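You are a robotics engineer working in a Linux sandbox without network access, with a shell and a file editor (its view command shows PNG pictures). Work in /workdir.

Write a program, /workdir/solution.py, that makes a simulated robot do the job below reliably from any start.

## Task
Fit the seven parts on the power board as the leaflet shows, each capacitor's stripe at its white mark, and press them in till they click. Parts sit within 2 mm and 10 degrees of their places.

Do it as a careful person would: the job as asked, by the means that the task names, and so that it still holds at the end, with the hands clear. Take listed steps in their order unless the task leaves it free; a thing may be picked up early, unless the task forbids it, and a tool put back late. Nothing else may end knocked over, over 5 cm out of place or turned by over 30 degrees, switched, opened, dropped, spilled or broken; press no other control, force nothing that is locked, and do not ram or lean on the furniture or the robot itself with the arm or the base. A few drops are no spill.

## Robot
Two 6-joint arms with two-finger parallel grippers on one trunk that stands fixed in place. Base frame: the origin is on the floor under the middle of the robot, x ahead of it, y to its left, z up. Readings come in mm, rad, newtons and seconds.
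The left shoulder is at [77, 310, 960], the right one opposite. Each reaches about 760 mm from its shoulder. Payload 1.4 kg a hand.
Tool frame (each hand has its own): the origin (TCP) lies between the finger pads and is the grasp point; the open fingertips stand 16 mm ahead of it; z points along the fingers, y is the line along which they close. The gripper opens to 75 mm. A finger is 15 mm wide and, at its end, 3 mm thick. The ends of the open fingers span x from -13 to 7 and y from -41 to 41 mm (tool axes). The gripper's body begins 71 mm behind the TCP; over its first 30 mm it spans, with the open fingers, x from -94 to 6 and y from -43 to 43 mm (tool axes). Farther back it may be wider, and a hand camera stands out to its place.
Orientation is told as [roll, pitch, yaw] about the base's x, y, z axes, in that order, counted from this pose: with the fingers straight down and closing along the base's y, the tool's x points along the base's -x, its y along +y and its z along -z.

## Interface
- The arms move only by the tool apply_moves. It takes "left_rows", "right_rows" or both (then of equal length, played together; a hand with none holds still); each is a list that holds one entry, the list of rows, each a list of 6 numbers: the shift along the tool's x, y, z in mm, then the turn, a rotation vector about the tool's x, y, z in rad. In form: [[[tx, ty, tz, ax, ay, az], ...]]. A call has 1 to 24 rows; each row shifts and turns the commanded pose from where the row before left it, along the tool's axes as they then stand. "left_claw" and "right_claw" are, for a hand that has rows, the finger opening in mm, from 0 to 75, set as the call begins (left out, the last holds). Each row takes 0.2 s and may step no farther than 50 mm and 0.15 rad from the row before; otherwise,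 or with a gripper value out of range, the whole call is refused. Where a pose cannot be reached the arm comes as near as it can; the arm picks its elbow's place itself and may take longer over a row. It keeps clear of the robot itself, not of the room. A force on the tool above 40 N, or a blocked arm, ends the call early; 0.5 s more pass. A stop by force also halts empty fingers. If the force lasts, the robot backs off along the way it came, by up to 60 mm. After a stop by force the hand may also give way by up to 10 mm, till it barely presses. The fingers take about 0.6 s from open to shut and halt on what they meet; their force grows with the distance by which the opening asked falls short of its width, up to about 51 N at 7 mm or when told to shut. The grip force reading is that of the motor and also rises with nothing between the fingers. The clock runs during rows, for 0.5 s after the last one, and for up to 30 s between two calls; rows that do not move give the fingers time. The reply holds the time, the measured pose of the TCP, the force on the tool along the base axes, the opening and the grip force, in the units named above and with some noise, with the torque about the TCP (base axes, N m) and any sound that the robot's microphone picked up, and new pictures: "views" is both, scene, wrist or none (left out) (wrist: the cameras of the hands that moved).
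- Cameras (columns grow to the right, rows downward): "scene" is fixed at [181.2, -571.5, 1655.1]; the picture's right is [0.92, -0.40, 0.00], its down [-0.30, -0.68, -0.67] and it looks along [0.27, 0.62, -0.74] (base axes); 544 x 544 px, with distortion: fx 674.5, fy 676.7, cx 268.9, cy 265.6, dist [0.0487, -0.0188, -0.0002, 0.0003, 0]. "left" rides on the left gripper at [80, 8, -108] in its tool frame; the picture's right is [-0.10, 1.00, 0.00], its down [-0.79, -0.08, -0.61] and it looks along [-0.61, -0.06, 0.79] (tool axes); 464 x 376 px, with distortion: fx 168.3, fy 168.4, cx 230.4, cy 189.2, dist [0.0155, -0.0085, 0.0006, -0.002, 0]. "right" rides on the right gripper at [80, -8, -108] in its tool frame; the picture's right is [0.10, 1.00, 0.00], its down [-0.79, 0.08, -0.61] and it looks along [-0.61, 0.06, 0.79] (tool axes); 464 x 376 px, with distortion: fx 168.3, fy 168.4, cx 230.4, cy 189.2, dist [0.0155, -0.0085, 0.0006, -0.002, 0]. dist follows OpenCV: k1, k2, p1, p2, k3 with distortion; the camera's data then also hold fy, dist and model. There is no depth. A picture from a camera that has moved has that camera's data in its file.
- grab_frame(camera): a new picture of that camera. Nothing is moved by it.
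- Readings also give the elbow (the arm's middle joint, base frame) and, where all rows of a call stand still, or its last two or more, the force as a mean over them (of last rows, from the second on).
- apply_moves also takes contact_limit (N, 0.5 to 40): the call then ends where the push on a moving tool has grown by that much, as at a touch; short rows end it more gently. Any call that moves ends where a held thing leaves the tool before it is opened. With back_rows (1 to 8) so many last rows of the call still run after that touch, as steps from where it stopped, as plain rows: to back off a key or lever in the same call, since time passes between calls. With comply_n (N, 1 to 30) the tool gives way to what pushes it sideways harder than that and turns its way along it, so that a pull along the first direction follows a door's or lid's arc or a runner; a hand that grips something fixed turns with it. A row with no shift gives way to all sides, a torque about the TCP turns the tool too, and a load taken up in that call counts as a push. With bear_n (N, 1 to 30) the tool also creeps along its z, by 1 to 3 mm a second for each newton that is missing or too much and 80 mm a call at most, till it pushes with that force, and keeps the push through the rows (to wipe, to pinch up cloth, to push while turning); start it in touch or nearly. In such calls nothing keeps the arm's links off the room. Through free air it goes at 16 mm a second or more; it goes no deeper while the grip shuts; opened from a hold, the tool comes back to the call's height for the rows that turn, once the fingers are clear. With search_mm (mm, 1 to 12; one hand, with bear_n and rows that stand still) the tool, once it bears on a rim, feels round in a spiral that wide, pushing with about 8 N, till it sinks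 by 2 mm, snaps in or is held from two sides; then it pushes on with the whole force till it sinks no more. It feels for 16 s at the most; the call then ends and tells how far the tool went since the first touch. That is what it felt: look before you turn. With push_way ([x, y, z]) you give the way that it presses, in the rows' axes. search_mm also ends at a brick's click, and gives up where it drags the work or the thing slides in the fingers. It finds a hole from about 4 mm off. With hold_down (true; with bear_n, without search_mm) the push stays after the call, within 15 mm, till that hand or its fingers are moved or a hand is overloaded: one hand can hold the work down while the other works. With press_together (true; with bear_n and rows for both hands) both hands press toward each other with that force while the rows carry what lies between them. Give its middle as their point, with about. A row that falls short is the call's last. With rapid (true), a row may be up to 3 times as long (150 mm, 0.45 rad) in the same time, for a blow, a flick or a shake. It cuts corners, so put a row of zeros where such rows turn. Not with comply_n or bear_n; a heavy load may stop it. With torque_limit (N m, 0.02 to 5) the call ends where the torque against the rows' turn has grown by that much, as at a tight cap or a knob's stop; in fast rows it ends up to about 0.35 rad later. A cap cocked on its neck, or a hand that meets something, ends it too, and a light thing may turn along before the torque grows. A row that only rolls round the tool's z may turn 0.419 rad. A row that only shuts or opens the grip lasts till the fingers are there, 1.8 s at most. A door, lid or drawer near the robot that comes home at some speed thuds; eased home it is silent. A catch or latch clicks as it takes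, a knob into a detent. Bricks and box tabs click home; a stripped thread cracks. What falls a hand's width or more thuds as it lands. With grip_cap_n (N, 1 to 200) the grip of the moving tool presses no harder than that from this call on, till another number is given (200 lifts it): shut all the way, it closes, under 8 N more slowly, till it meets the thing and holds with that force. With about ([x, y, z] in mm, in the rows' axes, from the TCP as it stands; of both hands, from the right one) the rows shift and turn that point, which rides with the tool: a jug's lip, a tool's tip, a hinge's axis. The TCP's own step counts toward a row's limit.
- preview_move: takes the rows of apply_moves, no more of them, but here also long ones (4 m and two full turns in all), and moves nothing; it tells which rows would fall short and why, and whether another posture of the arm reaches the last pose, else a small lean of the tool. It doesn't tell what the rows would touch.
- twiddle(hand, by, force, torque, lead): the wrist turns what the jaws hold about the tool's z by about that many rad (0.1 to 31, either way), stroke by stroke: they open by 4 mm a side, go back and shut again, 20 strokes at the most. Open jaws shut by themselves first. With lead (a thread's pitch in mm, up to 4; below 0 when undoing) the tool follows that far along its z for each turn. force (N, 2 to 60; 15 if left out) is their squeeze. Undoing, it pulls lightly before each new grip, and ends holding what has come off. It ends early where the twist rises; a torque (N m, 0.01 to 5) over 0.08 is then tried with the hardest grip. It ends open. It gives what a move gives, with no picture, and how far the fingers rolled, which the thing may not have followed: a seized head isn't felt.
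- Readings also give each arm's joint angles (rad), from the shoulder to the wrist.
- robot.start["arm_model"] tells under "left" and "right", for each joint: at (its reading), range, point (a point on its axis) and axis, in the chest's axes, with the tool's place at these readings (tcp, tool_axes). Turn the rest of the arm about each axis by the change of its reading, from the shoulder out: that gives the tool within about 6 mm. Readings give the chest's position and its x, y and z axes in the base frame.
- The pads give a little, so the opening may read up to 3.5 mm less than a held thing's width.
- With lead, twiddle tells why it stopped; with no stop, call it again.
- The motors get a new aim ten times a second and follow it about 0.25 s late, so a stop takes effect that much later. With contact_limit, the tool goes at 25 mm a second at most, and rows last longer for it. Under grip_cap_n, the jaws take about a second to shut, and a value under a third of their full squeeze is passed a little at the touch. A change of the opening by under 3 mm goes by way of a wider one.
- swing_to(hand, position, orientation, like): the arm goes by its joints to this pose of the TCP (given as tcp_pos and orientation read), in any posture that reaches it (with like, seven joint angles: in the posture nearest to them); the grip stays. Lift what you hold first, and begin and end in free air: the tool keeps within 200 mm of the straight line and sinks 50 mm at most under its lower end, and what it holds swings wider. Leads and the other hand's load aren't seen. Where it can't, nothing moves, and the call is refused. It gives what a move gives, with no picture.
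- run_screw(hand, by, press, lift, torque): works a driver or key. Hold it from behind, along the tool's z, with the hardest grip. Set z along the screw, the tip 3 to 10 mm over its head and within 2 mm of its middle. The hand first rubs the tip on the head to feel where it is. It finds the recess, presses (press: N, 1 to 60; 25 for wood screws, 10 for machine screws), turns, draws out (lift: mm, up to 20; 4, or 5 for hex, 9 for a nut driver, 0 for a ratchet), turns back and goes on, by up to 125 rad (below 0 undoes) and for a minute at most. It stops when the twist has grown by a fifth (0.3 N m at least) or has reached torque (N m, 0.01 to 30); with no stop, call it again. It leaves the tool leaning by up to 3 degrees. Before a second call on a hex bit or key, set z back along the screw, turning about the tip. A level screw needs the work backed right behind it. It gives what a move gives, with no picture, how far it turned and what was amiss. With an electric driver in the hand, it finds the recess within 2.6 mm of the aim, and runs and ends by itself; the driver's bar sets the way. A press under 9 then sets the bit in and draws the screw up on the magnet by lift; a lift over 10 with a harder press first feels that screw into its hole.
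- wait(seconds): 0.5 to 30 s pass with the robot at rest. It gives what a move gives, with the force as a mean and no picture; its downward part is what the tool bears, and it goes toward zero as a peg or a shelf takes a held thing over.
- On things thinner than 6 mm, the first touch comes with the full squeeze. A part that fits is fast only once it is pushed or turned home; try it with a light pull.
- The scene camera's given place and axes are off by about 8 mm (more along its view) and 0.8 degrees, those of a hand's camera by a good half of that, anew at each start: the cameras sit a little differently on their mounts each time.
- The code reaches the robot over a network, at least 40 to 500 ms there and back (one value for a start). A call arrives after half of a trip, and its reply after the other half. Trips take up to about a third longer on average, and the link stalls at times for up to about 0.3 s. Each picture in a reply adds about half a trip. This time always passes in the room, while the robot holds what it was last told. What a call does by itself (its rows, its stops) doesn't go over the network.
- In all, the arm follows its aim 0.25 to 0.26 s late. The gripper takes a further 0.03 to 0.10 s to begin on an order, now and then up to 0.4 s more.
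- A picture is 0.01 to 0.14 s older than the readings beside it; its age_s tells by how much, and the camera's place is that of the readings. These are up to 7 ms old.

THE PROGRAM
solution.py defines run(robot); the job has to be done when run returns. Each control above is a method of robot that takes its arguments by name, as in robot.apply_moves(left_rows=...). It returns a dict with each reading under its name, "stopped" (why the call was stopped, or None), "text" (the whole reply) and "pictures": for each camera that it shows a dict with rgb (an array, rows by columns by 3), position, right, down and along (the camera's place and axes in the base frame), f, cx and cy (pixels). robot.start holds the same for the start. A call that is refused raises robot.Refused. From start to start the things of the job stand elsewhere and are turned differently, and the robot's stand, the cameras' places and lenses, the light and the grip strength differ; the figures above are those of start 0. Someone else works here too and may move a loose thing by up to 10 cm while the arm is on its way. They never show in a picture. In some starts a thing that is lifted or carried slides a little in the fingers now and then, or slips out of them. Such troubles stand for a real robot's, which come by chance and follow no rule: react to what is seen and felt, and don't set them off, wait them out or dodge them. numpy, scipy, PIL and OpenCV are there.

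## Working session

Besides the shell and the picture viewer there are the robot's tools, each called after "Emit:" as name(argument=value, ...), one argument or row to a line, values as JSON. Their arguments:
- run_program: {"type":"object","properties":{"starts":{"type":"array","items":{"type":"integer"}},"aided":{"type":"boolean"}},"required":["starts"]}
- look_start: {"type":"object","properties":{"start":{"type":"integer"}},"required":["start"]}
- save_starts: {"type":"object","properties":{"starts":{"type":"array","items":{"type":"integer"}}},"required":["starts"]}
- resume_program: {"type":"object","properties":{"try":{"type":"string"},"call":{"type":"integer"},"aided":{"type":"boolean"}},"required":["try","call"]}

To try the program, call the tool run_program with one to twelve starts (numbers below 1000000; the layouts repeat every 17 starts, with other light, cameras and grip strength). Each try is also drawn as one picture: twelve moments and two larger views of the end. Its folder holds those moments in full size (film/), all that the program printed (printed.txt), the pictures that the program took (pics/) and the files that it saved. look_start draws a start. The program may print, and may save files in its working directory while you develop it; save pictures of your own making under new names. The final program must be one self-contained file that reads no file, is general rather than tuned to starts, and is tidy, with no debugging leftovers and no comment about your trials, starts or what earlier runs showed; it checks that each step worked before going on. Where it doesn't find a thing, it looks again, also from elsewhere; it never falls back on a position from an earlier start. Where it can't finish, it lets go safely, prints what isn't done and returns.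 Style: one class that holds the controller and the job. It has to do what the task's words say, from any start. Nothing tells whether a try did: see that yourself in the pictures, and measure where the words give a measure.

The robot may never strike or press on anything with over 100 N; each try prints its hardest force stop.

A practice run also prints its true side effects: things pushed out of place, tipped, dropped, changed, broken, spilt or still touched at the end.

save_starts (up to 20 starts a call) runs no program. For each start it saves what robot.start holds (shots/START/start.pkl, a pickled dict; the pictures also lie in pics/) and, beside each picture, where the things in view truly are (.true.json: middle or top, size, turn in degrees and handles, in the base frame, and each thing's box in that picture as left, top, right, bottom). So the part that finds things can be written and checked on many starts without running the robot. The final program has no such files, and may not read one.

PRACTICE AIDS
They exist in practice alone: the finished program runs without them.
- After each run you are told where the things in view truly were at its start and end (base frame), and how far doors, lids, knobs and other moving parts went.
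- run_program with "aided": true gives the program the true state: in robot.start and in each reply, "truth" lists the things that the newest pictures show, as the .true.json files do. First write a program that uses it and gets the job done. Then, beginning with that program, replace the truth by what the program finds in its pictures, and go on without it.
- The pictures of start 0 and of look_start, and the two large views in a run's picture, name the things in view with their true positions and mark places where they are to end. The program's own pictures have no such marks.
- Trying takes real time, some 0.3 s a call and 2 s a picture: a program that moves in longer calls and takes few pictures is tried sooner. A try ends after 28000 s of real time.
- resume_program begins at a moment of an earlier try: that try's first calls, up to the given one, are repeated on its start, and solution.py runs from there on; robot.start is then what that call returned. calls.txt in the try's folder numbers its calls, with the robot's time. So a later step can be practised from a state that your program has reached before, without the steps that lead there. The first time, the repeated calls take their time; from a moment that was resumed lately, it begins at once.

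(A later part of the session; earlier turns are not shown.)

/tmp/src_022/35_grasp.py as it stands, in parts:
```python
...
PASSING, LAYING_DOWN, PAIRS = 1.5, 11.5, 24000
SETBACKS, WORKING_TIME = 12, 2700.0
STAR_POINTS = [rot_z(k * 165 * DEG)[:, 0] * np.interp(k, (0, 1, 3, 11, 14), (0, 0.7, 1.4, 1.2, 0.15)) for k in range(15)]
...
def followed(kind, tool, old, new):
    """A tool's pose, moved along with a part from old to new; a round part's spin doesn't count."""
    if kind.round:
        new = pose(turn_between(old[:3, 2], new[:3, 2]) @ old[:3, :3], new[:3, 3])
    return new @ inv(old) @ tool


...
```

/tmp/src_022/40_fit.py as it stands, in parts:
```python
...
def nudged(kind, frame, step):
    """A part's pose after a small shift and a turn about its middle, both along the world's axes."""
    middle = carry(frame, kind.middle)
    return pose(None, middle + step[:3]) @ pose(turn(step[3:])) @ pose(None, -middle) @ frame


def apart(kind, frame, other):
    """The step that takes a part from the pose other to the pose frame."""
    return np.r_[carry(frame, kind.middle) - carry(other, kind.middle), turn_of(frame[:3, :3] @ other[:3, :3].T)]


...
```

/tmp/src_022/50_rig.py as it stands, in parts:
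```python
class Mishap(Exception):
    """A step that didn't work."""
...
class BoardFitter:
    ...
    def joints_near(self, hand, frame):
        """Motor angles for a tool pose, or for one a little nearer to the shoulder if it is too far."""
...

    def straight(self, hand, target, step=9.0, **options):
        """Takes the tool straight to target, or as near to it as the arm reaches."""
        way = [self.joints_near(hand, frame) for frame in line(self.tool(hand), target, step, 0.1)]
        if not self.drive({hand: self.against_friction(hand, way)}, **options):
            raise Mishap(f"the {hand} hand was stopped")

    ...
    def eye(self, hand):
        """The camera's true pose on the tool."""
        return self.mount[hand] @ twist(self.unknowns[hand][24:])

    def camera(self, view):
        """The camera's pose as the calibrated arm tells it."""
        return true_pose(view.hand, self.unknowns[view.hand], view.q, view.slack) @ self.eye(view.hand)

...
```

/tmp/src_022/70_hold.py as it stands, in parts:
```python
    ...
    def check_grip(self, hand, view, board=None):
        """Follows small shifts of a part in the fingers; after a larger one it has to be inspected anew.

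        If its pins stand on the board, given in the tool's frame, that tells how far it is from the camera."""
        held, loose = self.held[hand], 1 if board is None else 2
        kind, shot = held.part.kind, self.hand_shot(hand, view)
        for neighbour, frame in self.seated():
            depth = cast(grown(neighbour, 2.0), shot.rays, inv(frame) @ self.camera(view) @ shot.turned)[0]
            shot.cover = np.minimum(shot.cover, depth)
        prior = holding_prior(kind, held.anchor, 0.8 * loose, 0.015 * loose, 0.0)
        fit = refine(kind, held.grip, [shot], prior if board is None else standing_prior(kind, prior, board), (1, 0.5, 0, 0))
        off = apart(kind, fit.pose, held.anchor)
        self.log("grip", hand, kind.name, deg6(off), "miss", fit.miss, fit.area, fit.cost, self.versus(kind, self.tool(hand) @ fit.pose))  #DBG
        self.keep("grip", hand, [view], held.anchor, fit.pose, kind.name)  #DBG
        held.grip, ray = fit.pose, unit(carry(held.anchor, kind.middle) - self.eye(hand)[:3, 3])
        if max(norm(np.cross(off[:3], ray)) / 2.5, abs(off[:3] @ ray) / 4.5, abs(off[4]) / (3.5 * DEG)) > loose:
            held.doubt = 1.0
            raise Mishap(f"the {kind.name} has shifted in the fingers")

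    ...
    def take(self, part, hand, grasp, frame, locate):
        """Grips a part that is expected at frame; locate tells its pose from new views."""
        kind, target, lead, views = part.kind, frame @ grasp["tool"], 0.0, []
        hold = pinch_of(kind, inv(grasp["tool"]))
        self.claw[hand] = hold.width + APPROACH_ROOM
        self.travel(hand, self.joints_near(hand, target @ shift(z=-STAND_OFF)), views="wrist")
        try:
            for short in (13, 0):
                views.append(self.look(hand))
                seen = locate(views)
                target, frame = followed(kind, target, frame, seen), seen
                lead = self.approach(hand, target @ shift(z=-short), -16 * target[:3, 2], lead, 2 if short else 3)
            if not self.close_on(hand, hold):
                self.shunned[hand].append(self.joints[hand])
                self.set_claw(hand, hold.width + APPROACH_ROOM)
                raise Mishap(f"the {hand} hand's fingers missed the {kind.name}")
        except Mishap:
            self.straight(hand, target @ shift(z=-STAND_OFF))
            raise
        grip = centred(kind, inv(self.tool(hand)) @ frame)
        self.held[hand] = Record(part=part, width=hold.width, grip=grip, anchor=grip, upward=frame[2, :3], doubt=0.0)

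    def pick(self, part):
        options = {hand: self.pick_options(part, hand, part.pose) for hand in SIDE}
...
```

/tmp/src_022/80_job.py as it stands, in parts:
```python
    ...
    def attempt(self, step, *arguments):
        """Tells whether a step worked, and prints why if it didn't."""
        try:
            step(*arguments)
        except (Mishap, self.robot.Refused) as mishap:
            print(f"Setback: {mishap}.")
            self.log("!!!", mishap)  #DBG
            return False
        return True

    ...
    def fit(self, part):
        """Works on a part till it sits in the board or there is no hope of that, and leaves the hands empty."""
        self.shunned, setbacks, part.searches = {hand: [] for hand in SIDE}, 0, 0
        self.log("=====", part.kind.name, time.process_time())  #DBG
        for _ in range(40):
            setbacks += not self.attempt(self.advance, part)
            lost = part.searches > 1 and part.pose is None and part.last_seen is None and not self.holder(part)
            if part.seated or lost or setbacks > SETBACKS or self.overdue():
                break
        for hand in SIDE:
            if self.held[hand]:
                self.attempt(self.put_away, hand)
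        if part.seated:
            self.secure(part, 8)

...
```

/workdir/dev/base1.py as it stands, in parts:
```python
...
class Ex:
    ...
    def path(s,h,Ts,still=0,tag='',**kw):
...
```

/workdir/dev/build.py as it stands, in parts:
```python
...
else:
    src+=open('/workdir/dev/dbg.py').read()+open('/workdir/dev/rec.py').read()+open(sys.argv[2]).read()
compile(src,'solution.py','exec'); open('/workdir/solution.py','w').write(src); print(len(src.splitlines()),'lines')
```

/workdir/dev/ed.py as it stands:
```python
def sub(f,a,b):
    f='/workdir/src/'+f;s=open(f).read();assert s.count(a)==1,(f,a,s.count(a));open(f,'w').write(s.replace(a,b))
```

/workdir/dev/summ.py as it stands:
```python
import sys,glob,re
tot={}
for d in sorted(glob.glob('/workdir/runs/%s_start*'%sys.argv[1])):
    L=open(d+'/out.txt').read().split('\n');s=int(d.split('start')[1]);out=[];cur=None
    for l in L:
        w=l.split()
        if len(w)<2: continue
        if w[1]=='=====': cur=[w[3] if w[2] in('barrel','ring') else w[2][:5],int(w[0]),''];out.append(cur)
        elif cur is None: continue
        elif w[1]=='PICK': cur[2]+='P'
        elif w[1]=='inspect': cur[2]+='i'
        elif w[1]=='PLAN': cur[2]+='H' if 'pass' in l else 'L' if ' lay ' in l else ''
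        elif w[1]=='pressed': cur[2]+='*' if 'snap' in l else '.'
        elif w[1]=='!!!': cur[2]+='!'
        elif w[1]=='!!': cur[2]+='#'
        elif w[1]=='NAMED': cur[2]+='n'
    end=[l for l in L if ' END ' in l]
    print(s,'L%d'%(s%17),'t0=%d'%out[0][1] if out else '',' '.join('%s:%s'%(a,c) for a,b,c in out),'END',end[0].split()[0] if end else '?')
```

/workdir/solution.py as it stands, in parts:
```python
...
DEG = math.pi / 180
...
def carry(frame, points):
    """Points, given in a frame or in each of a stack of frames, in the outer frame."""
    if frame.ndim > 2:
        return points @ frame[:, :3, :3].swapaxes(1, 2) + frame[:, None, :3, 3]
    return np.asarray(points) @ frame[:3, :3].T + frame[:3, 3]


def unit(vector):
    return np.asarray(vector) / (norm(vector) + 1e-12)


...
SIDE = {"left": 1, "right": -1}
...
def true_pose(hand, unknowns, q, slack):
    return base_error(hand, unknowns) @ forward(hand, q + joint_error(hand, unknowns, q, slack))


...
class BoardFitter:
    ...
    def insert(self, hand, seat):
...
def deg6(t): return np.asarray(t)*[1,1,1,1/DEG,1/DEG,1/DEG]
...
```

Emit:
run_program(
  starts=[1787,1803,1804,1805,1806,1807,1811,1815,1817,1818],
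  aided=true,
)

```text
start 1787: the program ran to its end; ended at 2325 s after 705 calls; force stops 0; side effects: none; picture: runs/022_start1787/film.png
truly, at the start (base frame, mm): barrel jack middle [510.0, -281.0, 767.0], turned -157.0 degrees; ring choke middle [523.0, 292.0, 766.0], turned 35.0 degrees; small capacitor middle [355.0, -268.0, 785.0], turned -72.0 degrees; small capacitor middle [398.0, -254.0, 785.0], turned 18.0 degrees; transformer middle [554.0, 210.0, 786.0], turned -110.0 degrees; heat sink middle [633.0, 166.0, 783.0], turned -173.0 degrees; large capacitor middle [445.0, -239.0, 790.0], turned -162.0 degrees; right parts block middle [426.0, -245.0, 768.0], turned -72.0 degrees; left parts block middle [554.0, 210.0, 768.0], turned -110.0 degrees
truly, at the end (base frame, mm): barrel jack middle [502.0, -102.0, 793.0], turned -89.0 degrees; ring choke middle [504.0, -7.0, 800.0], turned 93.0 degrees; small capacitor middle [559.0, -94.0, 799.0], turned -88.0 degrees; small capacitor middle [532.0, -94.0, 799.0], turned -92.0 degrees; transformer middle [550.0, -50.0, 800.0], turned -89.0 degrees; heat sink middle [504.0, -53.0, 802.0], turned -91.0 degrees; large capacitor middle [550.0, -6.0, 804.0], turned -89.0 degrees; right parts block middle [426.0, -245.0, 768.0], turned -72.0 degrees; left parts block middle [554.0, 210.0, 768.0], turned -110.0 degrees
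Setback: the ring choke slipped out of the right hand.
Setback: the right hand's fingers missed the ring choke.
Setback: the heat sink isn't where it was.
Setback: the heat sink isn't where it was.
Setback: no hand gets at the heat sink.
Setback: it isn't clear how the heat sink lies.
Setback: it isn't clear how the heat sink lies.
Setback: the large capacitor has shifted in the fingers.
Setback: the large capacitor has shifted in the fingers.
Setback: the large capacitor has shifted in the fingers.
Setback: the large capacitor has shifted in the fingers.
Setback: the large capacitor has shifted in the fingers.
Setback: the large capacitor has shifted in the fingers.
Setback: the large capacitor has shifted in the fingers.
Setback: the large capacitor has shifted in the fingers.
Setback: the large capacitor has shifted in the fingers.
Setback: the large capacitor has shifted in the fingers.
Setback: the large capacitor has shifted in the fingers.
Setback: the large capacitor has shifted in the fingers.
Setback: the large capacitor has shifted in the fingers.
Setback: it isn't clear how the large capacitor lies.
All seven parts sit in the board.

start 1803: the program ran to its end; ended at 775 s after 268 calls; force stops 0; side effects: none; picture: runs/022_start1803/film.png
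truly, at the start (base frame, mm): barrel jack middle [504.0, -186.0, 779.0], turned -68.0 degrees; ring choke middle [425.0, 163.0, 782.0], turned -66.0 degrees; small capacitor middle [366.0, -240.0, 785.0], turned -68.0 degrees; small capacitor middle [391.0, -148.0, 767.0], turned -1.0 degrees; transformer middle [459.0, 156.0, 786.0], turned -78.0 degrees; heat sink middle [517.0, 168.0, 788.0], turned -78.0 degrees; large capacitor middle [454.0, -205.0, 790.0], turned -158.0 degrees; right parts block middle [436.0, -213.0, 768.0], turned -68.0 degrees; left parts block middle [459.0, 156.0, 768.0], turned -78.0 degrees; clear blister tray middle [630.0, 650.0, 830.0], turned 90.0 degrees; power board leaflet middle [685.0, -85.0, 893.0], turned -92.0 degrees; clear blister tray middle [630.0, 650.0, 810.0], turned 90.0 degrees
truly, at the end (base frame, mm): barrel jack middle [402.0, -102.0, 793.0], turned -90.0 degrees; ring choke middle [404.0, -7.0, 800.0], turned -91.0 degrees; small capacitor middle [432.0, -94.0, 799.0], turned -88.0 degrees; small capacitor middle [459.0, -94.0, 799.0], turned -90.0 degrees; transformer middle [450.0, -50.0, 800.0], turned -90.0 degrees; heat sink middle [404.0, -53.0, 802.0], turned -87.0 degrees; large capacitor middle [450.0, -6.0, 804.0], turned -90.0 degrees; right parts block middle [436.0, -213.0, 768.0], turned -68.0 degrees; left parts block middle [459.0, 156.0, 768.0], turned -78.0 degrees
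Setback: the small capacitor's stripe isn't to be seen.
All seven parts sit in the board.

start 1804: the program ran to its end; ended at 916 s after 313 calls; force stops 0; side effects: none; picture: runs/022_start1804/film.png
truly, at the start (base frame, mm): barrel jack middle [510.0, -281.0, 767.0], turned -157.0 degrees; ring choke middle [523.0, 291.0, 766.0], turned 35.0 degrees; small capacitor middle [355.0, -269.0, 785.0], turned -72.0 degrees; small capacitor middle [398.0, -255.0, 785.0], turned 18.0 degrees; transformer middle [554.0, 209.0, 786.0], turned -110.0 degrees; heat sink middle [633.0, 166.0, 783.0], turned -173.0 degrees; large capacitor middle [445.0, -239.0, 790.0], turned -162.0 degrees; right parts block middle [426.0, -245.0, 768.0], turned -72.0 degrees; left parts block middle [554.0, 209.0, 768.0], turned -110.0 degrees
truly, at the end (base frame, mm): barrel jack middle [502.0, -102.0, 793.0], turned -88.0 degrees; ring choke middle [504.0, -7.0, 800.0], turned 91.0 degrees; small capacitor middle [532.0, -94.0, 799.0], turned -89.0 degrees; small capacitor middle [559.0, -94.0, 799.0], turned -88.0 degrees; transformer middle [550.0, -50.0, 800.0], turned -90.0 degrees; heat sink middle [504.0, -53.0, 802.0], turned -93.0 degrees; large capacitor middle [550.0, -6.0, 804.0], turned -90.0 degrees; right parts block middle [426.0, -245.0, 768.0], turned -72.0 degrees; left parts block middle [551.0, 210.0, 768.0], turned -111.0 degrees
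Setback: the left hand's fingers missed the heat sink.
All seven parts sit in the board.

start 1805: the program ran to its end; ended at 595 s after 215 calls; force stops 0; side effects: none; picture: runs/022_start1805/film.png
truly, at the start (base frame, mm): barrel jack middle [548.0, -123.0, 779.0], turned -70.0 degrees; ring choke middle [289.0, 302.0, 766.0], turned 76.0 degrees; small capacitor middle [409.0, -174.0, 785.0], turned -70.0 degrees; small capacitor middle [451.0, -158.0, 785.0], turned 20.0 degrees; transformer middle [377.0, 259.0, 786.0], turned -79.0 degrees; heat sink middle [436.0, 271.0, 788.0], turned -79.0 degrees; large capacitor middle [498.0, -141.0, 790.0], turned -160.0 degrees; left parts block middle [377.0, 259.0, 768.0], turned -79.0 degrees; right parts block middle [479.0, -148.0, 768.0], turned -70.0 degrees; power board leaflet middle [660.0, 178.0, 893.0], turned -73.0 degrees
truly, at the end (base frame, mm): barrel jack middle [452.0, -2.0, 793.0], turned -90.0 degrees; ring choke middle [454.0, 93.0, 800.0], turned -88.0 degrees; small capacitor middle [482.0, 6.0, 799.0], turned -87.0 degrees; small capacitor middle [509.0, 6.0, 799.0], turned -86.0 degrees; transformer middle [500.0, 50.0, 800.0], turned -89.0 degrees; heat sink middle [454.0, 47.0, 802.0], turned -92.0 degrees; large capacitor middle [500.0, 94.0, 804.0], turned -89.0 degrees; left parts block middle [377.0, 259.0, 768.0], turned -79.0 degrees; right parts block middle [479.0, -148.0, 768.0], turned -70.0 degrees
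All seven parts sit in the board.

start 1806: the program ran to its end; ended at 581 s after 202 calls; force stops 0; side effects: none; picture: runs/022_start1806/film.png
truly, at the start (base frame, mm): barrel jack middle [606.0, -193.0, 784.0], turned -172.0 degrees; ring choke middle [280.0, 240.0, 782.0], turned -24.0 degrees; small capacitor middle [470.0, -231.0, 785.0], turned -72.0 degrees; small capacitor middle [513.0, -217.0, 785.0], turned 18.0 degrees; transformer middle [335.0, 216.0, 786.0], turned -115.0 degrees; heat sink middle [389.0, 191.0, 788.0], turned -115.0 degrees; large capacitor middle [560.0, -201.0, 790.0], turned -162.0 degrees; left parts block middle [335.0, 216.0, 768.0], turned -115.0 degrees; right parts block middle [541.0, -208.0, 768.0], turned -72.0 degrees; power board leaflet middle [613.0, 110.0, 893.0], turned -76.0 degrees
truly, at the end (base frame, mm): barrel jack middle [402.0, -52.0, 793.0], turned -91.0 degrees; ring choke middle [404.0, 43.0, 800.0], turned 92.0 degrees; small capacitor middle [459.0, -44.0, 799.0], turned -85.0 degrees; small capacitor middle [432.0, -44.0, 799.0], turned -89.0 degrees; transformer middle [450.0, 0.0, 800.0], turned -90.0 degrees; heat sink middle [404.0, -3.0, 802.0], turned -88.0 degrees; large capacitor middle [450.0, 44.0, 804.0], turned -90.0 degrees; left parts block middle [335.0, 216.0, 768.0], turned -115.0 degrees; right parts block middle [540.0, -208.0, 768.0], turned -72.0 degrees
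All seven parts sit in the board.

start 1807: the program ran to its end; ended at 1156 s after 402 calls; force stops 0; side effects: none; picture: runs/022_start1807/film.png
truly, at the start (base frame, mm): barrel jack middle [475.0, -124.0, 783.0], turned 107.0 degrees; ring choke middle [517.0, 281.0, 782.0], turned -50.0 degrees; small capacitor middle [332.0, -116.0, 783.0], turned 80.0 degrees; small capacitor middle [368.0, -147.0, 783.0], turned 39.0 degrees; transformer middle [448.0, 240.0, 786.0], turned -69.0 degrees; heat sink middle [310.0, 208.0, 768.0], turned 85.0 degrees; large capacitor middle [423.0, -136.0, 790.0], turned -177.0 degrees; right parts block middle [404.0, -137.0, 768.0], turned -87.0 degrees; left parts block middle [448.0, 240.0, 768.0], turned -69.0 degrees
truly, at the end (base frame, mm): barrel jack middle [452.0, 48.0, 793.0], turned -87.0 degrees; ring choke middle [454.0, 143.0, 800.0], turned -90.0 degrees; small capacitor middle [509.0, 56.0, 799.0], turned -88.0 degrees; small capacitor middle [482.0, 56.0, 799.0], turned -91.0 degrees; transformer middle [500.0, 100.0, 800.0], turned -90.0 degrees; heat sink middle [454.0, 97.0, 802.0], turned -88.0 degrees; large capacitor middle [500.0, 144.0, 804.0], turned -91.0 degrees; left parts block middle [448.0, 240.0, 768.0], turned -69.0 degrees; right parts block middle [404.0, -137.0, 768.0], turned -87.0 degrees
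Setback: the right hand's fingers missed the ring choke.
Setback: the right hand's fingers missed the heat sink.
All seven parts sit in the board.

start 1811: the program ran to its end; ended at 752 s after 248 calls; force stops 0; side effects: none; picture: runs/022_start1811/film.png
truly, at the start (base frame, mm): barrel jack middle [496.0, -263.0, 783.0], turned -138.0 degrees; ring choke middle [458.0, 200.0, 786.0], turned -75.0 degrees; small capacitor middle [360.0, -177.0, 785.0], turned -116.0 degrees; small capacitor middle [401.0, -197.0, 785.0], turned -26.0 degrees; transformer middle [511.0, 214.0, 786.0], turned -75.0 degrees; heat sink middle [569.0, 229.0, 788.0], turned -75.0 degrees; large capacitor middle [445.0, -219.0, 790.0], turned 154.0 degrees; right parts block middle [428.0, -210.0, 768.0], turned -116.0 degrees; left parts block middle [511.0, 214.0, 768.0], turned -75.0 degrees
truly, at the end (base frame, mm): barrel jack middle [502.0, -102.0, 793.0], turned -88.0 degrees; ring choke middle [504.0, -7.0, 800.0], turned -89.0 degrees; small capacitor middle [532.0, -94.0, 799.0], turned -90.0 degrees; small capacitor middle [559.0, -94.0, 799.0], turned -88.0 degrees; transformer middle [550.0, -50.0, 800.0], turned -90.0 degrees; heat sink middle [504.0, -53.0, 802.0], turned -91.0 degrees; large capacitor middle [550.0, -6.0, 804.0], turned -91.0 degrees; right parts block middle [427.0, -210.0, 768.0], turned -116.0 degrees; left parts block middle [511.0, 214.0, 768.0], turned -75.0 degrees
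All seven parts sit in the board.

start 1815: the program ran to its end; ended at 825 s after 290 calls; force stops 0; side effects: none; picture: runs/022_start1815/film.png
truly, at the start (base frame, mm): barrel jack middle [651.0, -208.0, 779.0], turned -118.0 degrees; ring choke middle [344.0, 281.0, 782.0], turned 24.0 degrees; small capacitor middle [520.0, -138.0, 785.0], turned -118.0 degrees; small capacitor middle [560.0, -160.0, 785.0], turned -28.0 degrees; transformer middle [397.0, 293.0, 786.0], turned -75.0 degrees; heat sink middle [501.0, 376.0, 769.0], turned -113.0 degrees; large capacitor middle [570.0, -215.0, 779.0], turned 68.0 degrees; left parts block middle [397.0, 293.0, 768.0], turned -75.0 degrees
truly, at the end (base frame, mm): barrel jack middle [452.0, -2.0, 793.0], turned -89.0 degrees; ring choke middle [454.0, 93.0, 800.0], turned -90.0 degrees; small capacitor middle [482.0, 6.0, 799.0], turned -88.0 degrees; small capacitor middle [509.0, 6.0, 799.0], turned -87.0 degrees; transformer middle [500.0, 50.0, 800.0], turned -91.0 degrees; heat sink middle [454.0, 47.0, 802.0], turned -89.0 degrees; large capacitor middle [500.0, 94.0, 804.0], turned -90.0 degrees; left parts block middle [397.0, 293.0, 768.0], turned -75.0 degrees; right parts block middle [586.0, -174.0, 768.0], turned -118.0 degrees
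Setback: it isn't clear how the barrel jack lies.
Setback: it isn't clear how the barrel jack lies.
Setback: the large capacitor isn't where it was.
Setback: the large capacitor isn't where it was.
All seven parts sit in the board.

start 1817: the program ran to its end; ended at 1050 s after 342 calls; force stops 0; side effects: none; picture: runs/022_start1817/film.png
truly, at the start (base frame, mm): barrel jack middle [614.0, -238.0, 768.0], turned -159.0 degrees; ring choke middle [374.0, 261.0, 786.0], turned -58.0 degrees; small capacitor middle [460.0, -243.0, 785.0], turned -69.0 degrees; small capacitor middle [523.0, -225.0, 782.0], turned -154.0 degrees; transformer middle [421.0, 291.0, 786.0], turned -58.0 degrees; heat sink middle [486.0, 361.0, 783.0], turned 10.0 degrees; large capacitor middle [549.0, -209.0, 790.0], turned -159.0 degrees; left parts block middle [421.0, 291.0, 768.0], turned -58.0 degrees; right parts block middle [530.0, -216.0, 768.0], turned -69.0 degrees
truly, at the end (base frame, mm): barrel jack middle [502.0, -2.0, 793.0], turned -88.0 degrees; ring choke middle [504.0, 93.0, 800.0], turned -93.0 degrees; small capacitor middle [559.0, 6.0, 799.0], turned -91.0 degrees; small capacitor middle [532.0, 6.0, 799.0], turned -93.0 degrees; transformer middle [550.0, 50.0, 800.0], turned -91.0 degrees; heat sink middle [504.0, 47.0, 802.0], turned -90.0 degrees; large capacitor middle [550.0, 94.0, 804.0], turned -90.0 degrees; left parts block middle [421.0, 291.0, 768.0], turned -58.0 degrees; right parts block middle [529.0, -216.0, 768.0], turned -69.0 degrees
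Setback: the ring choke slipped out of the left hand.
Setback: the heat sink doesn't go into its holes.
All seven parts sit in the board.

start 1818: the program ran to its end; ended at 1535 s after 470 calls; force stops 0; side effects: none; picture: runs/022_start1818/film.png
truly, at the start (base frame, mm): barrel jack middle [494.0, -244.0, 779.0], turned -76.0 degrees; ring choke middle [507.0, 200.0, 786.0], turned -84.0 degrees; small capacitor middle [351.0, -279.0, 785.0], turned -76.0 degrees; small capacitor middle [394.0, -268.0, 785.0], turned 14.0 degrees; transformer middle [562.0, 205.0, 786.0], turned -84.0 degrees; heat sink middle [621.0, 211.0, 788.0], turned -84.0 degrees; large capacitor middle [443.0, -256.0, 790.0], turned -166.0 degrees; right parts block middle [423.0, -261.0, 768.0], turned -76.0 degrees; left parts block middle [562.0, 205.0, 768.0], turned -84.0 degrees
truly, at the end (base frame, mm): barrel jack middle [502.0, -102.0, 793.0], turned -92.0 degrees; ring choke middle [504.0, -7.0, 800.0], turned -93.0 degrees; small capacitor middle [559.0, -94.0, 799.0], turned -90.0 degrees; small capacitor middle [532.0, -94.0, 799.0], turned -92.0 degrees; transformer middle [550.0, -50.0, 800.0], turned -89.0 degrees; heat sink middle [504.0, -53.0, 802.0], turned -89.0 degrees; large capacitor middle [550.0, -6.0, 804.0], turned -90.0 degrees; right parts block middle [423.0, -261.0, 768.0], turned -76.0 degrees; left parts block middle [561.0, 205.0, 768.0], turned -84.0 degrees
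Setback: the left hand's fingers missed the ring choke.
Setback: the ring choke slipped out of the left hand.
Setback: the small capacitor slipped out of the right hand.
Setback: the small capacitor slipped out of the right hand.
Setback: the small capacitor lies otherwise than it seemed.
Setback: the small capacitor slipped out of the left hand.
Setback: the transformer has shifted in the fingers.
All seven parts sit in the board.
```

```bash
cd /workdir; python3 dev/summ.py 022; awk '$1>1000' runs/022_start1787/out.txt | grep "=====\|PICK\|PLAN\|!!\|inspect\| grip \|NAMED\|confirm" | sed 's/sd \[[^]]*\]//' | cut -c1-200 | awk '/===== large/{p=1} p' | head -60
```

```text
1787 L2 t0=194 jack:PiiiiHiiiiLnPiHi.* choke:PiiHi#!nPiH#!iLnPiiHii* small:Pi* small:Pi* trans:P* heat:Pn!Pnn!n!PiLnP!nP!nPiHi.....* large:Pi!i!i!i!i!i!i!i!i!i!i!i!i! large:nP!nPi.* END 2325
1803 L1 t0=162 jack:P* choke:PiHii* small:Piiii!iiLnPiiHi..* small:Pi* trans:P* heat:P* large:Pi* END 775
1804 L2 t0=158 jack:PiHiLnPiiHiiii* choke:PiiHii* small:Pi* small:Pi* trans:P* heat:P!nPiHi.* large:Pi* END 916
1805 L3 t0=154 jack:P* choke:PiiHi* small:Pi* small:Pi* trans:P* heat:P* large:Pi.* END 595
1806 L4 t0=164 jack:P* choke:PiHi* small:Pi* small:Pi* trans:P* heat:P* large:Pi* END 580
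1807 L5 t0=156 jack:PiLnPiiHiHi..* choke:PiiH!iHi* small:PiiiiHi* small:PiiiiHi* trans:P* heat:PiiH!iHi.* large:Pi* END 1156
1811 L9 t0=190 jack:PiLnPiiHiiii* choke:P.* small:Pi* small:Pi.* trans:P* heat:P.* large:Pi* END 751
1815 L13 t0=165 jack:P!nP!nP* choke:PiHi* small:Pi* small:Pi* trans:P* heat:PiLnPiHi* large:Pn!Pn!PiHi* END 825
1817 L15 t0=180 jack:PiiiHi* choke:P#!nPiHi* small:Pi* small:PiiiHi* trans:P.* heat:PiHi......!ii* large:Pi* END 1050
1818 L16 t0=174 jack:P.* choke:P!nP#!nPiiHii* small:P#!nPiiiiHiii* small:Piiii#!nP!nP#!nPiiiiLnPiiiiHi.* trans:P!i..* heat:P* large:Pi* END 1534
1725 ===== large capacitor 247.32
1725 PICK large capacitor right 3.18 seat 22.00 80.62 [ 0.14 -0.47 -0.87]
1730 confirm large capacitor [ 3.02 -3.45 -1.06 -0.01 -0.61 -0.35] miss 0.11 0.11 1262 -2390.15 [0] vs [-5.7 -3.2 -0.8] yaw -163/-162 tilt 0/0
1733 confirm large capacitor [ 0.05 -0.38 -0.86  0.04 -0.05 -0.8 ] miss 0.11 0.11 1601 -3364.26 [0] vs [-5.6 -3.6 -1.7] yaw -164/-162 tilt 0/0
1758 inspect large capacitor [ 1.35  0.63 -2.17 -0.93  0.22 -1.53]  miss 0.18 5000 [-9246, -8893, -2664, -2985, -2981, -2943, -2832] [0] [ 1.38 -0.41  2.23] vs [-5.5  1.2 -1.6] yaw -175/-175 tilt 74/7
1758 PLAN large capacitor right 1.83 seat 76.97285209024704
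1766 grip right large capacitor [ 1.42 -0.44 -3.54 -0.06 -4.38  0.22] miss 0.28 1697 -2352.13 vs [-8.2  0.3  2.3] yaw -90/-89 tilt 4/1
1768 !!! the large capacitor has shifted in the fingers
1783 inspect large capacitor [ 0.36  0.4   1.17 -0.17  4.74 -0.69]  miss 0.19 4840 [-8972, -8973, -8941, -8636, -2684, -2794, -2856, -2869, -2766] [0] [ 0.08 -0.62 -0.5 ] vs [-7.8  0.9  2.1] yaw -175/
1783 PLAN large capacitor right 2.09 seat 62.7950882318509
1790 grip right large capacitor [-0.16 -0.28 -1.38 -0.21 -4.36  0.32] miss 0.26 1701 -2506.13 vs [-8.9 -0.1  1.6] yaw -90/-90 tilt 4/1
1792 !!! the large capacitor has shifted in the fingers
1807 inspect large capacitor [ 0.31  0.35  1.04 -0.1   4.08 -0.69]  miss 0.19 4766 [-8406, -8407, -8278, -8036, -2247, -2369, -2421, -2372, -2371] [0] [-1.36 -0.29 -0.01] vs [-8.1  0.7  3. ] yaw -175/
1807 PLAN large capacitor right 2.14 seat 61.68313415565247
1815 grip right large capacitor [-0.54 -0.2  -1.   -0.36 -4.57  0.53] miss 0.27 1706 -2473.50 vs [-8.9  0.2  1.2] yaw -90/-91 tilt 5/1
1817 !!! the large capacitor has shifted in the fingers
1832 inspect large capacitor [0.27 0.23 0.89 0.81 4.86 0.05]  miss 0.16 4811 [-9188, -9168, -9154, -8870, -2769, -3002, -2975, -2927, -2882] [0] [-0.42 -0.11 -0.31] vs [-7.6 -0.1  1.7] yaw -175/-175 t
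1832 PLAN large capacitor right 2.15 seat 63.81894487101984
1840 grip right large capacitor [ 0.1  -0.45 -1.44 -0.05 -4.84  0.5 ] miss 0.25 1706 -2448.13 vs [-9.2 -0.9  1.8] yaw -90/-90 tilt 5/1
1842 !!! the large capacitor has shifted in the fingers
1856 inspect large capacitor [-0.74  0.43  2.51  0.    4.66 -0.36]  miss 0.19 4726 [-9033, -9031, -8951, -8702, -2481, -2602, -2644, -2669, -2578] [0] [-0.5  -0.55 -1.55] vs [-8.1  0.8  0.9] yaw -175/
1856 PLAN large capacitor right 2.01 seat 68.8694681952407
1864 grip right large capacitor [ 0.19 -0.25 -1.93 -0.42 -4.67  0.14] miss 0.27 1710 -2406.45 vs [-9.  -0.3  0.9] yaw -90/-89 tilt 5/1
1866 !!! the large capacitor has shifted in the fingers
1881 inspect large capacitor [ 0.29  0.3   0.97  0.27  4.94 -0.6 ]  miss 0.16 4756 [-9388, -9376, -9318, -9069, -2791, -2991, -2993, -2940, -2897] [0] [-1.08 -0.33 -0.08] vs [-8.2  0.5  1.3] yaw -175/
1881 PLAN large capacitor right 2.13 seat 65.00029705212877
1889 grip right large capacitor [ 0.06 -0.34 -1.43 -0.44 -5.46  0.42] miss 0.28 1702 -2380.44 vs [-9.2 -0.8  1.9] yaw -90/-90 tilt 5/1
1891 !!! the large capacitor has shifted in the fingers
1906 inspect large capacitor [ 0.09  0.32  1.27  0.26  5.04 -0.65]  miss 0.18 4739 [-8898, -8900, -8771, -8613, -2518, -2626, -2677, -2693, -2590] [0] [-1.51 -0.18  0.03] vs [-8.8  1.4  2.2] yaw -175/
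1906 PLAN large capacitor right 2.16 seat 63.819040869049815
1914 grip right large capacitor [-0.38 -0.31 -0.96 -0.29 -4.97  0.62] miss 0.26 1689 -2447.22 vs [-9.2  0.3  0.5] yaw -90/-90 tilt 5/1
1916 !!! the large capacitor has shifted in the fingers
1931 inspect large capacitor [ 0.1   0.34  1.66  0.4   5.16 -0.47]  miss 0.18 4758 [-8963, -8961, -8961, -8630, -2538, -2762, -2727, -2746, -2552] [0] [-0.86 -0.7  -1.09] vs [-7.6  1.6  1.4] yaw -175/
1931 PLAN large capacitor right 2.06 seat 66.05832878002722
1938 grip right large capacitor [-0.3  -0.27 -1.46 -0.5  -5.03  0.29] miss 0.27 1696 -2447.54 vs [-9.8 -0.3  0.9] yaw -90/-90 tilt 5/1
1940 !!! the large capacitor has shifted in the fingers
1955 inspect large capacitor [-0.54  0.23  2.45  0.79  5.31  0.24]  miss 0.19 4735 [-9140, -9143, -9025, -8871, -2498, -2591, -2618, -2661, -2573] [0] [-0.38 -0.41 -1.17] vs [-6.9  0.8  0.2] yaw -175/
1955 PLAN large capacitor right 1.95 seat 72.56648431609065
1963 grip right large capacitor [ 0.39 -0.29 -2.33 -0.55 -5.26  0.06] miss 0.27 1688 -2390.97 vs [-8.8 -0.8  1. ] yaw -89/-89 tilt 5/1
1965 !!! the large capacitor has shifted in the fingers
1980 inspect large capacitor [ 0.4   0.29  1.18  0.26  4.99 -0.71]  miss 0.18 4788 [-9126, -9060, -9133, -8846, -2691, -2866, -2820, -2891, -2813] [0] [-0.72 -0.19 -0.81] vs [-7.8  1.2  1.7] yaw -175/
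1980 PLAN large capacitor right 2.08 seat 66.41743848453882
1988 grip right large capacitor [-0.32 -0.29 -1.19 -0.36 -4.67  0.54] miss 0.27 1683 -2441.08 vs [-9.2 -1.1  1.8] yaw -90/-90 tilt 5/1
1990 !!! the large capacitor has shifted in the fingers
2006 inspect large capacitor [ 0.17  0.31  1.34  0.22  4.31 -0.67]  miss 0.19 4791 [-8292, -8296, -8258, -7994, -2277, -2344, -2400, -2405, -2232] [0] [-0.5  -0.54 -0.68] vs [-8.  -0.1  1.6] yaw -175/
2006 PLAN large capacitor right 2.06 seat 67.64854302759372
2014 grip right large capacitor [-0.14 -0.37 -1.47 -0.08 -4.72  0.72] miss 0.25 1675 -2475.15 vs [-9.6 -0.3  0.8] yaw -90/-90 tilt 5/1
2016 !!! the large capacitor has shifted in the fingers
2031 inspect large capacitor [0.32 0.31 1.23 0.57 4.97 0.07]  miss 0.19 4810 [-8564, -8563, -8434, -8234, -2495, -2590, -2618, -2663, -2375] [0] [-0.44 -0.81  0.04] vs [-7.7  0.3  2.1] yaw -175/-175 t
2031 PLAN large capacitor right 2.09 seat 66.10366994888642
2038 grip right large capacitor [-0.2  -0.31 -1.56 -0.75 -5.66 -0.05] miss 0.27 1681 -2399.88 vs [-9.9 -0.1  1.2] yaw -89/-89 tilt 6/1
2040 !!! the large capacitor has shifted in the fingers
2055 inspect large capacitor [ 0.42  0.37  1.1  -0.23  5.48 -1.69]  miss 0.20 4798 [-7457, -7456, -7463, -7125, -1662, -1715, -1794, -1745, -1726] [0] [-0.97 -0.3  -0.45] vs [-8.2 -0.8  2.9] yaw -174/
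2055 PLAN large capacitor right 2.17 seat 64.38281967088805
2063 grip right large capacitor [-0.45 -0.3  -1.15 -0.06 -5.58  0.78] miss 0.26 1687 -2380.05 vs [-9.5 -0.6  0.9] yaw -90/-90 tilt 6/1
2065 !!! the large capacitor has shifted in the fingers
2076 ===== large capacitor 284.98
2093 NAMED large capacitor vs [-9.8 -0.9 -1.3] yaw -30/-30 tilt 22/23 [0]
2093 PICK large capacitor right 3.36 seat 22.00 70.85 [ 0.    0.22 -0.98]
2108 confirm large capacitor [-1.66  4.   -3.31 -0.17  0.23  0.21] miss 0.30 0.31 1203 -3447.86 [0] vs [-11.5   3.1  -4.6] yaw -30/-30 tilt 22/23
```

```bash
cd /workdir; grep -H -B7 "fingers missed" runs/022_*/out.txt | grep -v "spot\|  sight" | sed 's/runs.022_start//; s/.out.txt//' | cut -c1-190
```

```text
1787-828   approach right [-1.04  1.54  0.1  -0.3   0.11  0.39] [-5.  4. -4. -7.  4.  3.] [-1.1 -1.5  1.2]
1787-830   approach right [ 0.34 -0.21 -0.16  0.22 -0.03 -0.  ] [ 1. -2. -1.  8. -0.  4.] [-1.4 -0.5  1.3]
1787-832 !! drive ['stopped in row 3 (right hand): the held thing left the tool; the commanded pose is now the measured one']
1787-832 anchor left {'left', 'right'} [-0.  0. -0.  0.  0.  0.] ['stopped in row 3 (right hand): the held thing left the tool; the commanded pose is now the measured one']
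1787-832 anchor right {'left', 'right'} [0. 0. 0. 0. 0. 0.] ['stopped in row 3 (right hand): the held thing left the tool; the commanded pose is now the measured one']
1787-832 closing right 0.00 10
1787-833 closed right 0.00 10 11.50 [-0.2  0.4  0.3]
1787:836 !!! the right hand's fingers missed the ring choke
--
1804-713   approach left [-0.34  7.29 -2.48  0.28  0.32  0.3 ] [ -1.  14. -26.  20.   6.  -0.] [-2.9 -0.8  0.7]
1804-713 confirm heat sink [ 1.84  0.06 -0.06 -0.28 -0.58 -0.23] miss 0.14 0.11 1199 -7985.42 [0] vs [-4.   2.4  0.8] yaw -173/-173 tilt 90/90
1804-715   approach left [ 0.45  7.49 -2.45 -0.04  0.99  0.3 ] [-5. -8. 15. -5. 17.  5.] [-0.2  1.   1.1]
1804-717   approach left [ 0.18  7.46 -3.45 -0.03 -0.13 -0.16] [ 2.  4.  2. -6. -2. -3.] [-1.4  0.9  0.4]
1804-719   approach left [-0.4   7.13 -3.15  0.32  0.05  0.12] [  1.  20. -34.  23.   0.  -4.] [-3.1 -1.1  0.5]
1804-722 closing left 0.10 24
1804-724 closed left 0.10 24 5.70 [1.9 1.4 4.4]
1804:726 !!! the left hand's fingers missed the heat sink
--
1807-524   approach right [ 0.31 -1.68  1.04  0.4   0.11  0.24] [-1. -5.  5. -7.  3.  2.] [-1.2 -0.6  0.4]
1807-524 offered ring choke [-0.03  0.77  1.5  -0.22  0.38  0.16] lined [ 6.79 -1.78  3.92] sd [0.58 1.49 0.37] miss 0.22 877 -46.16
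1807-526   approach right [ 1.09 -0.7  -2.25 -0.    0.1   0.23] [  4.   5. -11.   5.  -4.   3.] [-1.4 -1.9  2.2]
1807-528   approach right [ 0.33  0.97 -0.81 -0.05  0.13 -0.04] [-0.  5. -2. -3. -2. -1.] [-2.6 -3.   1.1]
1807-529   approach right [-0.02  0.13  0.1   0.05 -0.14 -0.09] [-2.  1. -1.  2.  5. -1.] [-1.7 -1.6  2.4]
1807-532 closing right 0.00 10
1807-534 closed right 0.00 10 0.00 [-0.2 -0.9  0.4]
1807:537 !!! the right hand's fingers missed the ring choke
--
1807-987 offered heat sink [-3.08  3.46  5.19 -0.16 -0.64  0.49] lined [-1.79 -4.64 -0.76] sd [0.88 0.38 1.32] miss 0.15 774 -625.79
1807-989   approach right [ 1.17 -0.79  1.03 -0.25  0.24  0.18] [  5.  -4.  10. -12.  -2.  -0.] [-0.6 -1.7  0.3]
1807-990   approach right [ 0.58  0.5   0.46 -0.28  0.24  0.06] [ -1.  -1.   5. -10.  -0.  -2.] [-1.2 -0.2 -0.6]
1807-990 offered heat sink [-2.66  3.64  5.36  0.02 -0.42  0.28] lined [-1.64 -4.58 -0.79] sd [0.7  0.27 1.06] miss 0.12 1640 -1408.71
1807-992   approach right [ 0.06  0.71 -0.77  0.14 -0.17  0.27] [ 1.  2. -7. 10. -0.  6.] [ 0.2 -0.8  0.3]
1807-996 closing right 0.30 24
1807-997 closed right 0.30 24 23.00 [-0.3 -0.7 -0.5]
1807:1000 !!! the right hand's fingers missed the heat sink
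--
1818-257   approach left [ 0.65  0.17 -0.04 -0.23 -0.    0.13] [ 0.  2. -7.  8. -1.  0.] [0.2 0.2 0.6]
1818-257 confirm ring choke [ 0.17 -0.02  0.3  -0.07  0.2  -0.43] miss 0.27 0.19 651 -3616.11 [0] vs [-5.4 -5.1  0.2] yaw 97/-84 tilt 2/0
1818-259   approach left [ 2.43 -4.08  2.64  1.01  0.3  -0.65] [  0.  -9.   2. -13.   1.  -2.] [-0.3 -0.4  0.5]
1818-261   approach left [-3.04  3.97 -4.58 -0.88 -0.27  0.34] [-3. 10.  5.  3.  0. -1.] [-0.4  0.9  0.6]
1818-263   approach left [ 1.59 -0.72  2.22  0.36  0.11 -0.13] [-1. -9.  3. -2. -0.  1.] [ 0.3  0.1 -0.1]
1818-266 closing left 13.40 10
1818-267 closed left 12.60 10 54.00 [-1.   0.   1.1]
1818:271 !!! the left hand's fingers missed the ring choke
```

```bash
cd /workdir; grep -n -A7 "^def apart\|^def nudged" src/40_fit.py; cat > /tmp/e.py <<'E'
import sys;sys.path.insert(0,'/workdir/dev')
from ed import sub
sub('70_hold.py','''        If its pins stand on the board, given in the tool's frame, that tells how far it is from the camera."""''',
'''        If its pins stand on the board, given in the tool's frame, that tells how far it is from the camera.
        A shift that shows again after the inspection is this view's own error."""''')
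sub('70_hold.py','''        off = apart(kind, fit.pose, held.anchor)
        self.log("grip", hand, kind.name, deg6(off),''','''        seen, ray = apart(kind, fit.pose, held.anchor), unit(carry(held.anchor, kind.middle) - self.eye(hand)[:3, 3])
        self.log("grip", hand, kind.name, deg6(seen),''')
sub('70_hold.py','''        held.grip, ray = fit.pose, unit(carry(held.anchor, kind.middle) - self.eye(hand)[:3, 3])
        if max(norm(np.cross(off[:3], ray)) / 2.5, abs(off[:3] @ ray) / 4.5, abs(off[4]) / (3.5 * DEG)) > loose:
            held.doubt = 1.0
''','''
        def size(off):
            return max(norm(np.cross(off[:3], ray)) / 2.5, abs(off[:3] @ ray) / 4.5, abs(off[4]) / (3.5 * DEG))

        moved = min(seen, seen - held.misread, key=size)
        held.grip = nudged(kind, held.anchor, moved)
        if size(moved) > loose:
            held.doubt, held.misread = 1.0, seen
''')
sub('70_hold.py','''        self.held[hand] = Record(part=part, width=hold.width, grip=grip, anchor=grip, upward=frame[2, :3], doubt=0.0)
''','''        self.held[hand] = Record(part=part, width=hold.width, grip=grip, anchor=grip, upward=frame[2, :3],
                                 doubt=0.0, misread=np.zeros(6))
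''')
sub('70_hold.py','''                target, frame = followed(kind, target, frame, seen), seen
''','''                target, frame = followed(kind, target, frame, seen), seen
                self.check_reach(hand, target)
''')
sub('50_rig.py','''    def straight(self, hand, target, step=9.0, **options):''','''    def check_reach(self, hand, target):
        q = self.joints_near(hand, target)
        if norm(true_pose(hand, self.unknowns[hand], q, self.slack[hand])[:3, 3] - target[:3, 3]) > 4.5:
            self.shunned[hand].append(q)
            raise Mishap(f"the {hand} hand can't quite reach its aim")

    def straight(self, hand, target, step=9.0, **options):''')
sub('80_job.py','''        for hand in SIDE:
            if self.held[hand]:
                self.attempt(self.put_away, hand)''','''        for hand in list(SIDE) * 3:
            if self.held[hand]:
                self.attempt(self.put_away, hand)''')
sub('80_job.py','''except (Mishap, self.robot.Refused) as mishap:''','''except (Mishap, self.robot.Refused, np.linalg.LinAlgError, cv2.error) as mishap:''')
sub('35_grasp.py','12, 2700.0','12, 3600.0')
E
python3 /tmp/e.py; python3 dev/build.py final; python3 -m pyflakes solution.py 2>&1 | head; grep -n "#" solution.py | grep -v "# ---"; awk 'length>130' solution.py | wc -l; python3 - <<'E'
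import ast,re,collections
src=open('/workdir/solution.py').read();t=ast.parse(src)
words=collections.Counter(re.findall(r'[A-Za-z_]\w*',src))
for n in ast.walk(t):
    if isinstance(n,(ast.FunctionDef,ast.ClassDef)) and words[n.name]<2: print('unused def',n.name)
for n in t.body:
    if isinstance(n,ast.Assign):
        for x in ast.walk(n.targets[0]):
            if isinstance(x,ast.Name) and words[x.id]<2: print('unused const',x.id)
    if isinstance(n,(ast.Import,ast.ImportFrom)):
        for a in n.names:
            if words[a.asname or a.name]<2: print('unused import',a.name)
for n in ast.walk(t):
    if isinstance(n,ast.FunctionDef):
        st={x.id for x in ast.walk(n) if isinstance(x,ast.Name) and isinstance(x.ctx,ast.Store)}|{a.arg for a in n.args.args}
        ld={x.id for x in ast.walk(n) if isinstance(x,ast.Name) and isinstance(x.ctx,ast.Load)}
        u=st-ld-{'_','self'}
        if u: print('unused local',n.name,u)
sa={x.attr for x in ast.walk(t) if isinstance(x,ast.Attribute) and isinstance(x.ctx,ast.Store)}|{k.arg for x in ast.walk(t) if isinstance(x,ast.Call) and getattr(x.func,'id','')=='Record' for k in x.keywords}
la={x.attr for x in ast.walk(t) if isinstance(x,ast.Attribute) and isinstance(x.ctx,ast.Load)}
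print('attrs never read',sa-la)
import builtins
defined={x.id for x in ast.walk(t) if isinstance(x,ast.Name) and isinstance(x.ctx,ast.Store)}|{n.name for n in ast.walk(t) if isinstance(n,(ast.FunctionDef,ast.ClassDef,ast.ExceptHandler))}|{a.arg for a in ast.walk(t) if isinstance(a,ast.arg)}|{a.asname or a.name for a in ast.walk(t) if isinstance(a,ast.alias)}|set(dir(builtins))
print('undefined',{x.id for x in ast.walk(t) if isinstance(x,ast.Name)}-defined)
meth={n.name for n in ast.walk(t) if isinstance(n,ast.FunctionDef)}
print('self attrs unknown',{x.attr for x in ast.walk(t) if isinstance(x,ast.Attribute) and getattr(x.value,'id','')=='self'}-meth-sa)
E
```

```text
192:def nudged(kind, frame, step):
193-    """A part's pose after a small shift and a turn about its middle, both along the world's axes."""
194-    middle = carry(frame, kind.middle)
195-    return pose(None, middle + step[:3]) @ pose(turn(step[3:])) @ pose(None, -middle) @ frame
196-
197-
198:def apart(kind, frame, other):
199-    """The step that takes a part from the pose other to the pose frame."""
200-    return np.r_[carry(frame, kind.middle) - carry(other, kind.middle), turn_of(frame[:3, :3] @ other[:3, :3].T)]
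201-
202-
203-def trusting(*spreads):
204-    return np.diag(1 / np.square(spreads))
205-
2677 lines
python3.13: No module named pyflakes
120:# Spread and usual value of an arm's unknowns: joint zeros, sag per N m, play, base pose, camera mount.
475:# Each material's usual colour, and how much its brightness and its hue vary from face to face.
606:# The leaflet's steps: what goes where on the board.
1073:# Where the hands never go: to the conveyor behind the table, the upright at its far right and the trays at its far left.
5
unused def __init__
unused local shows_blocks {'hit'}
attrs never read {None}
undefined set()
self attrs unknown set()
```

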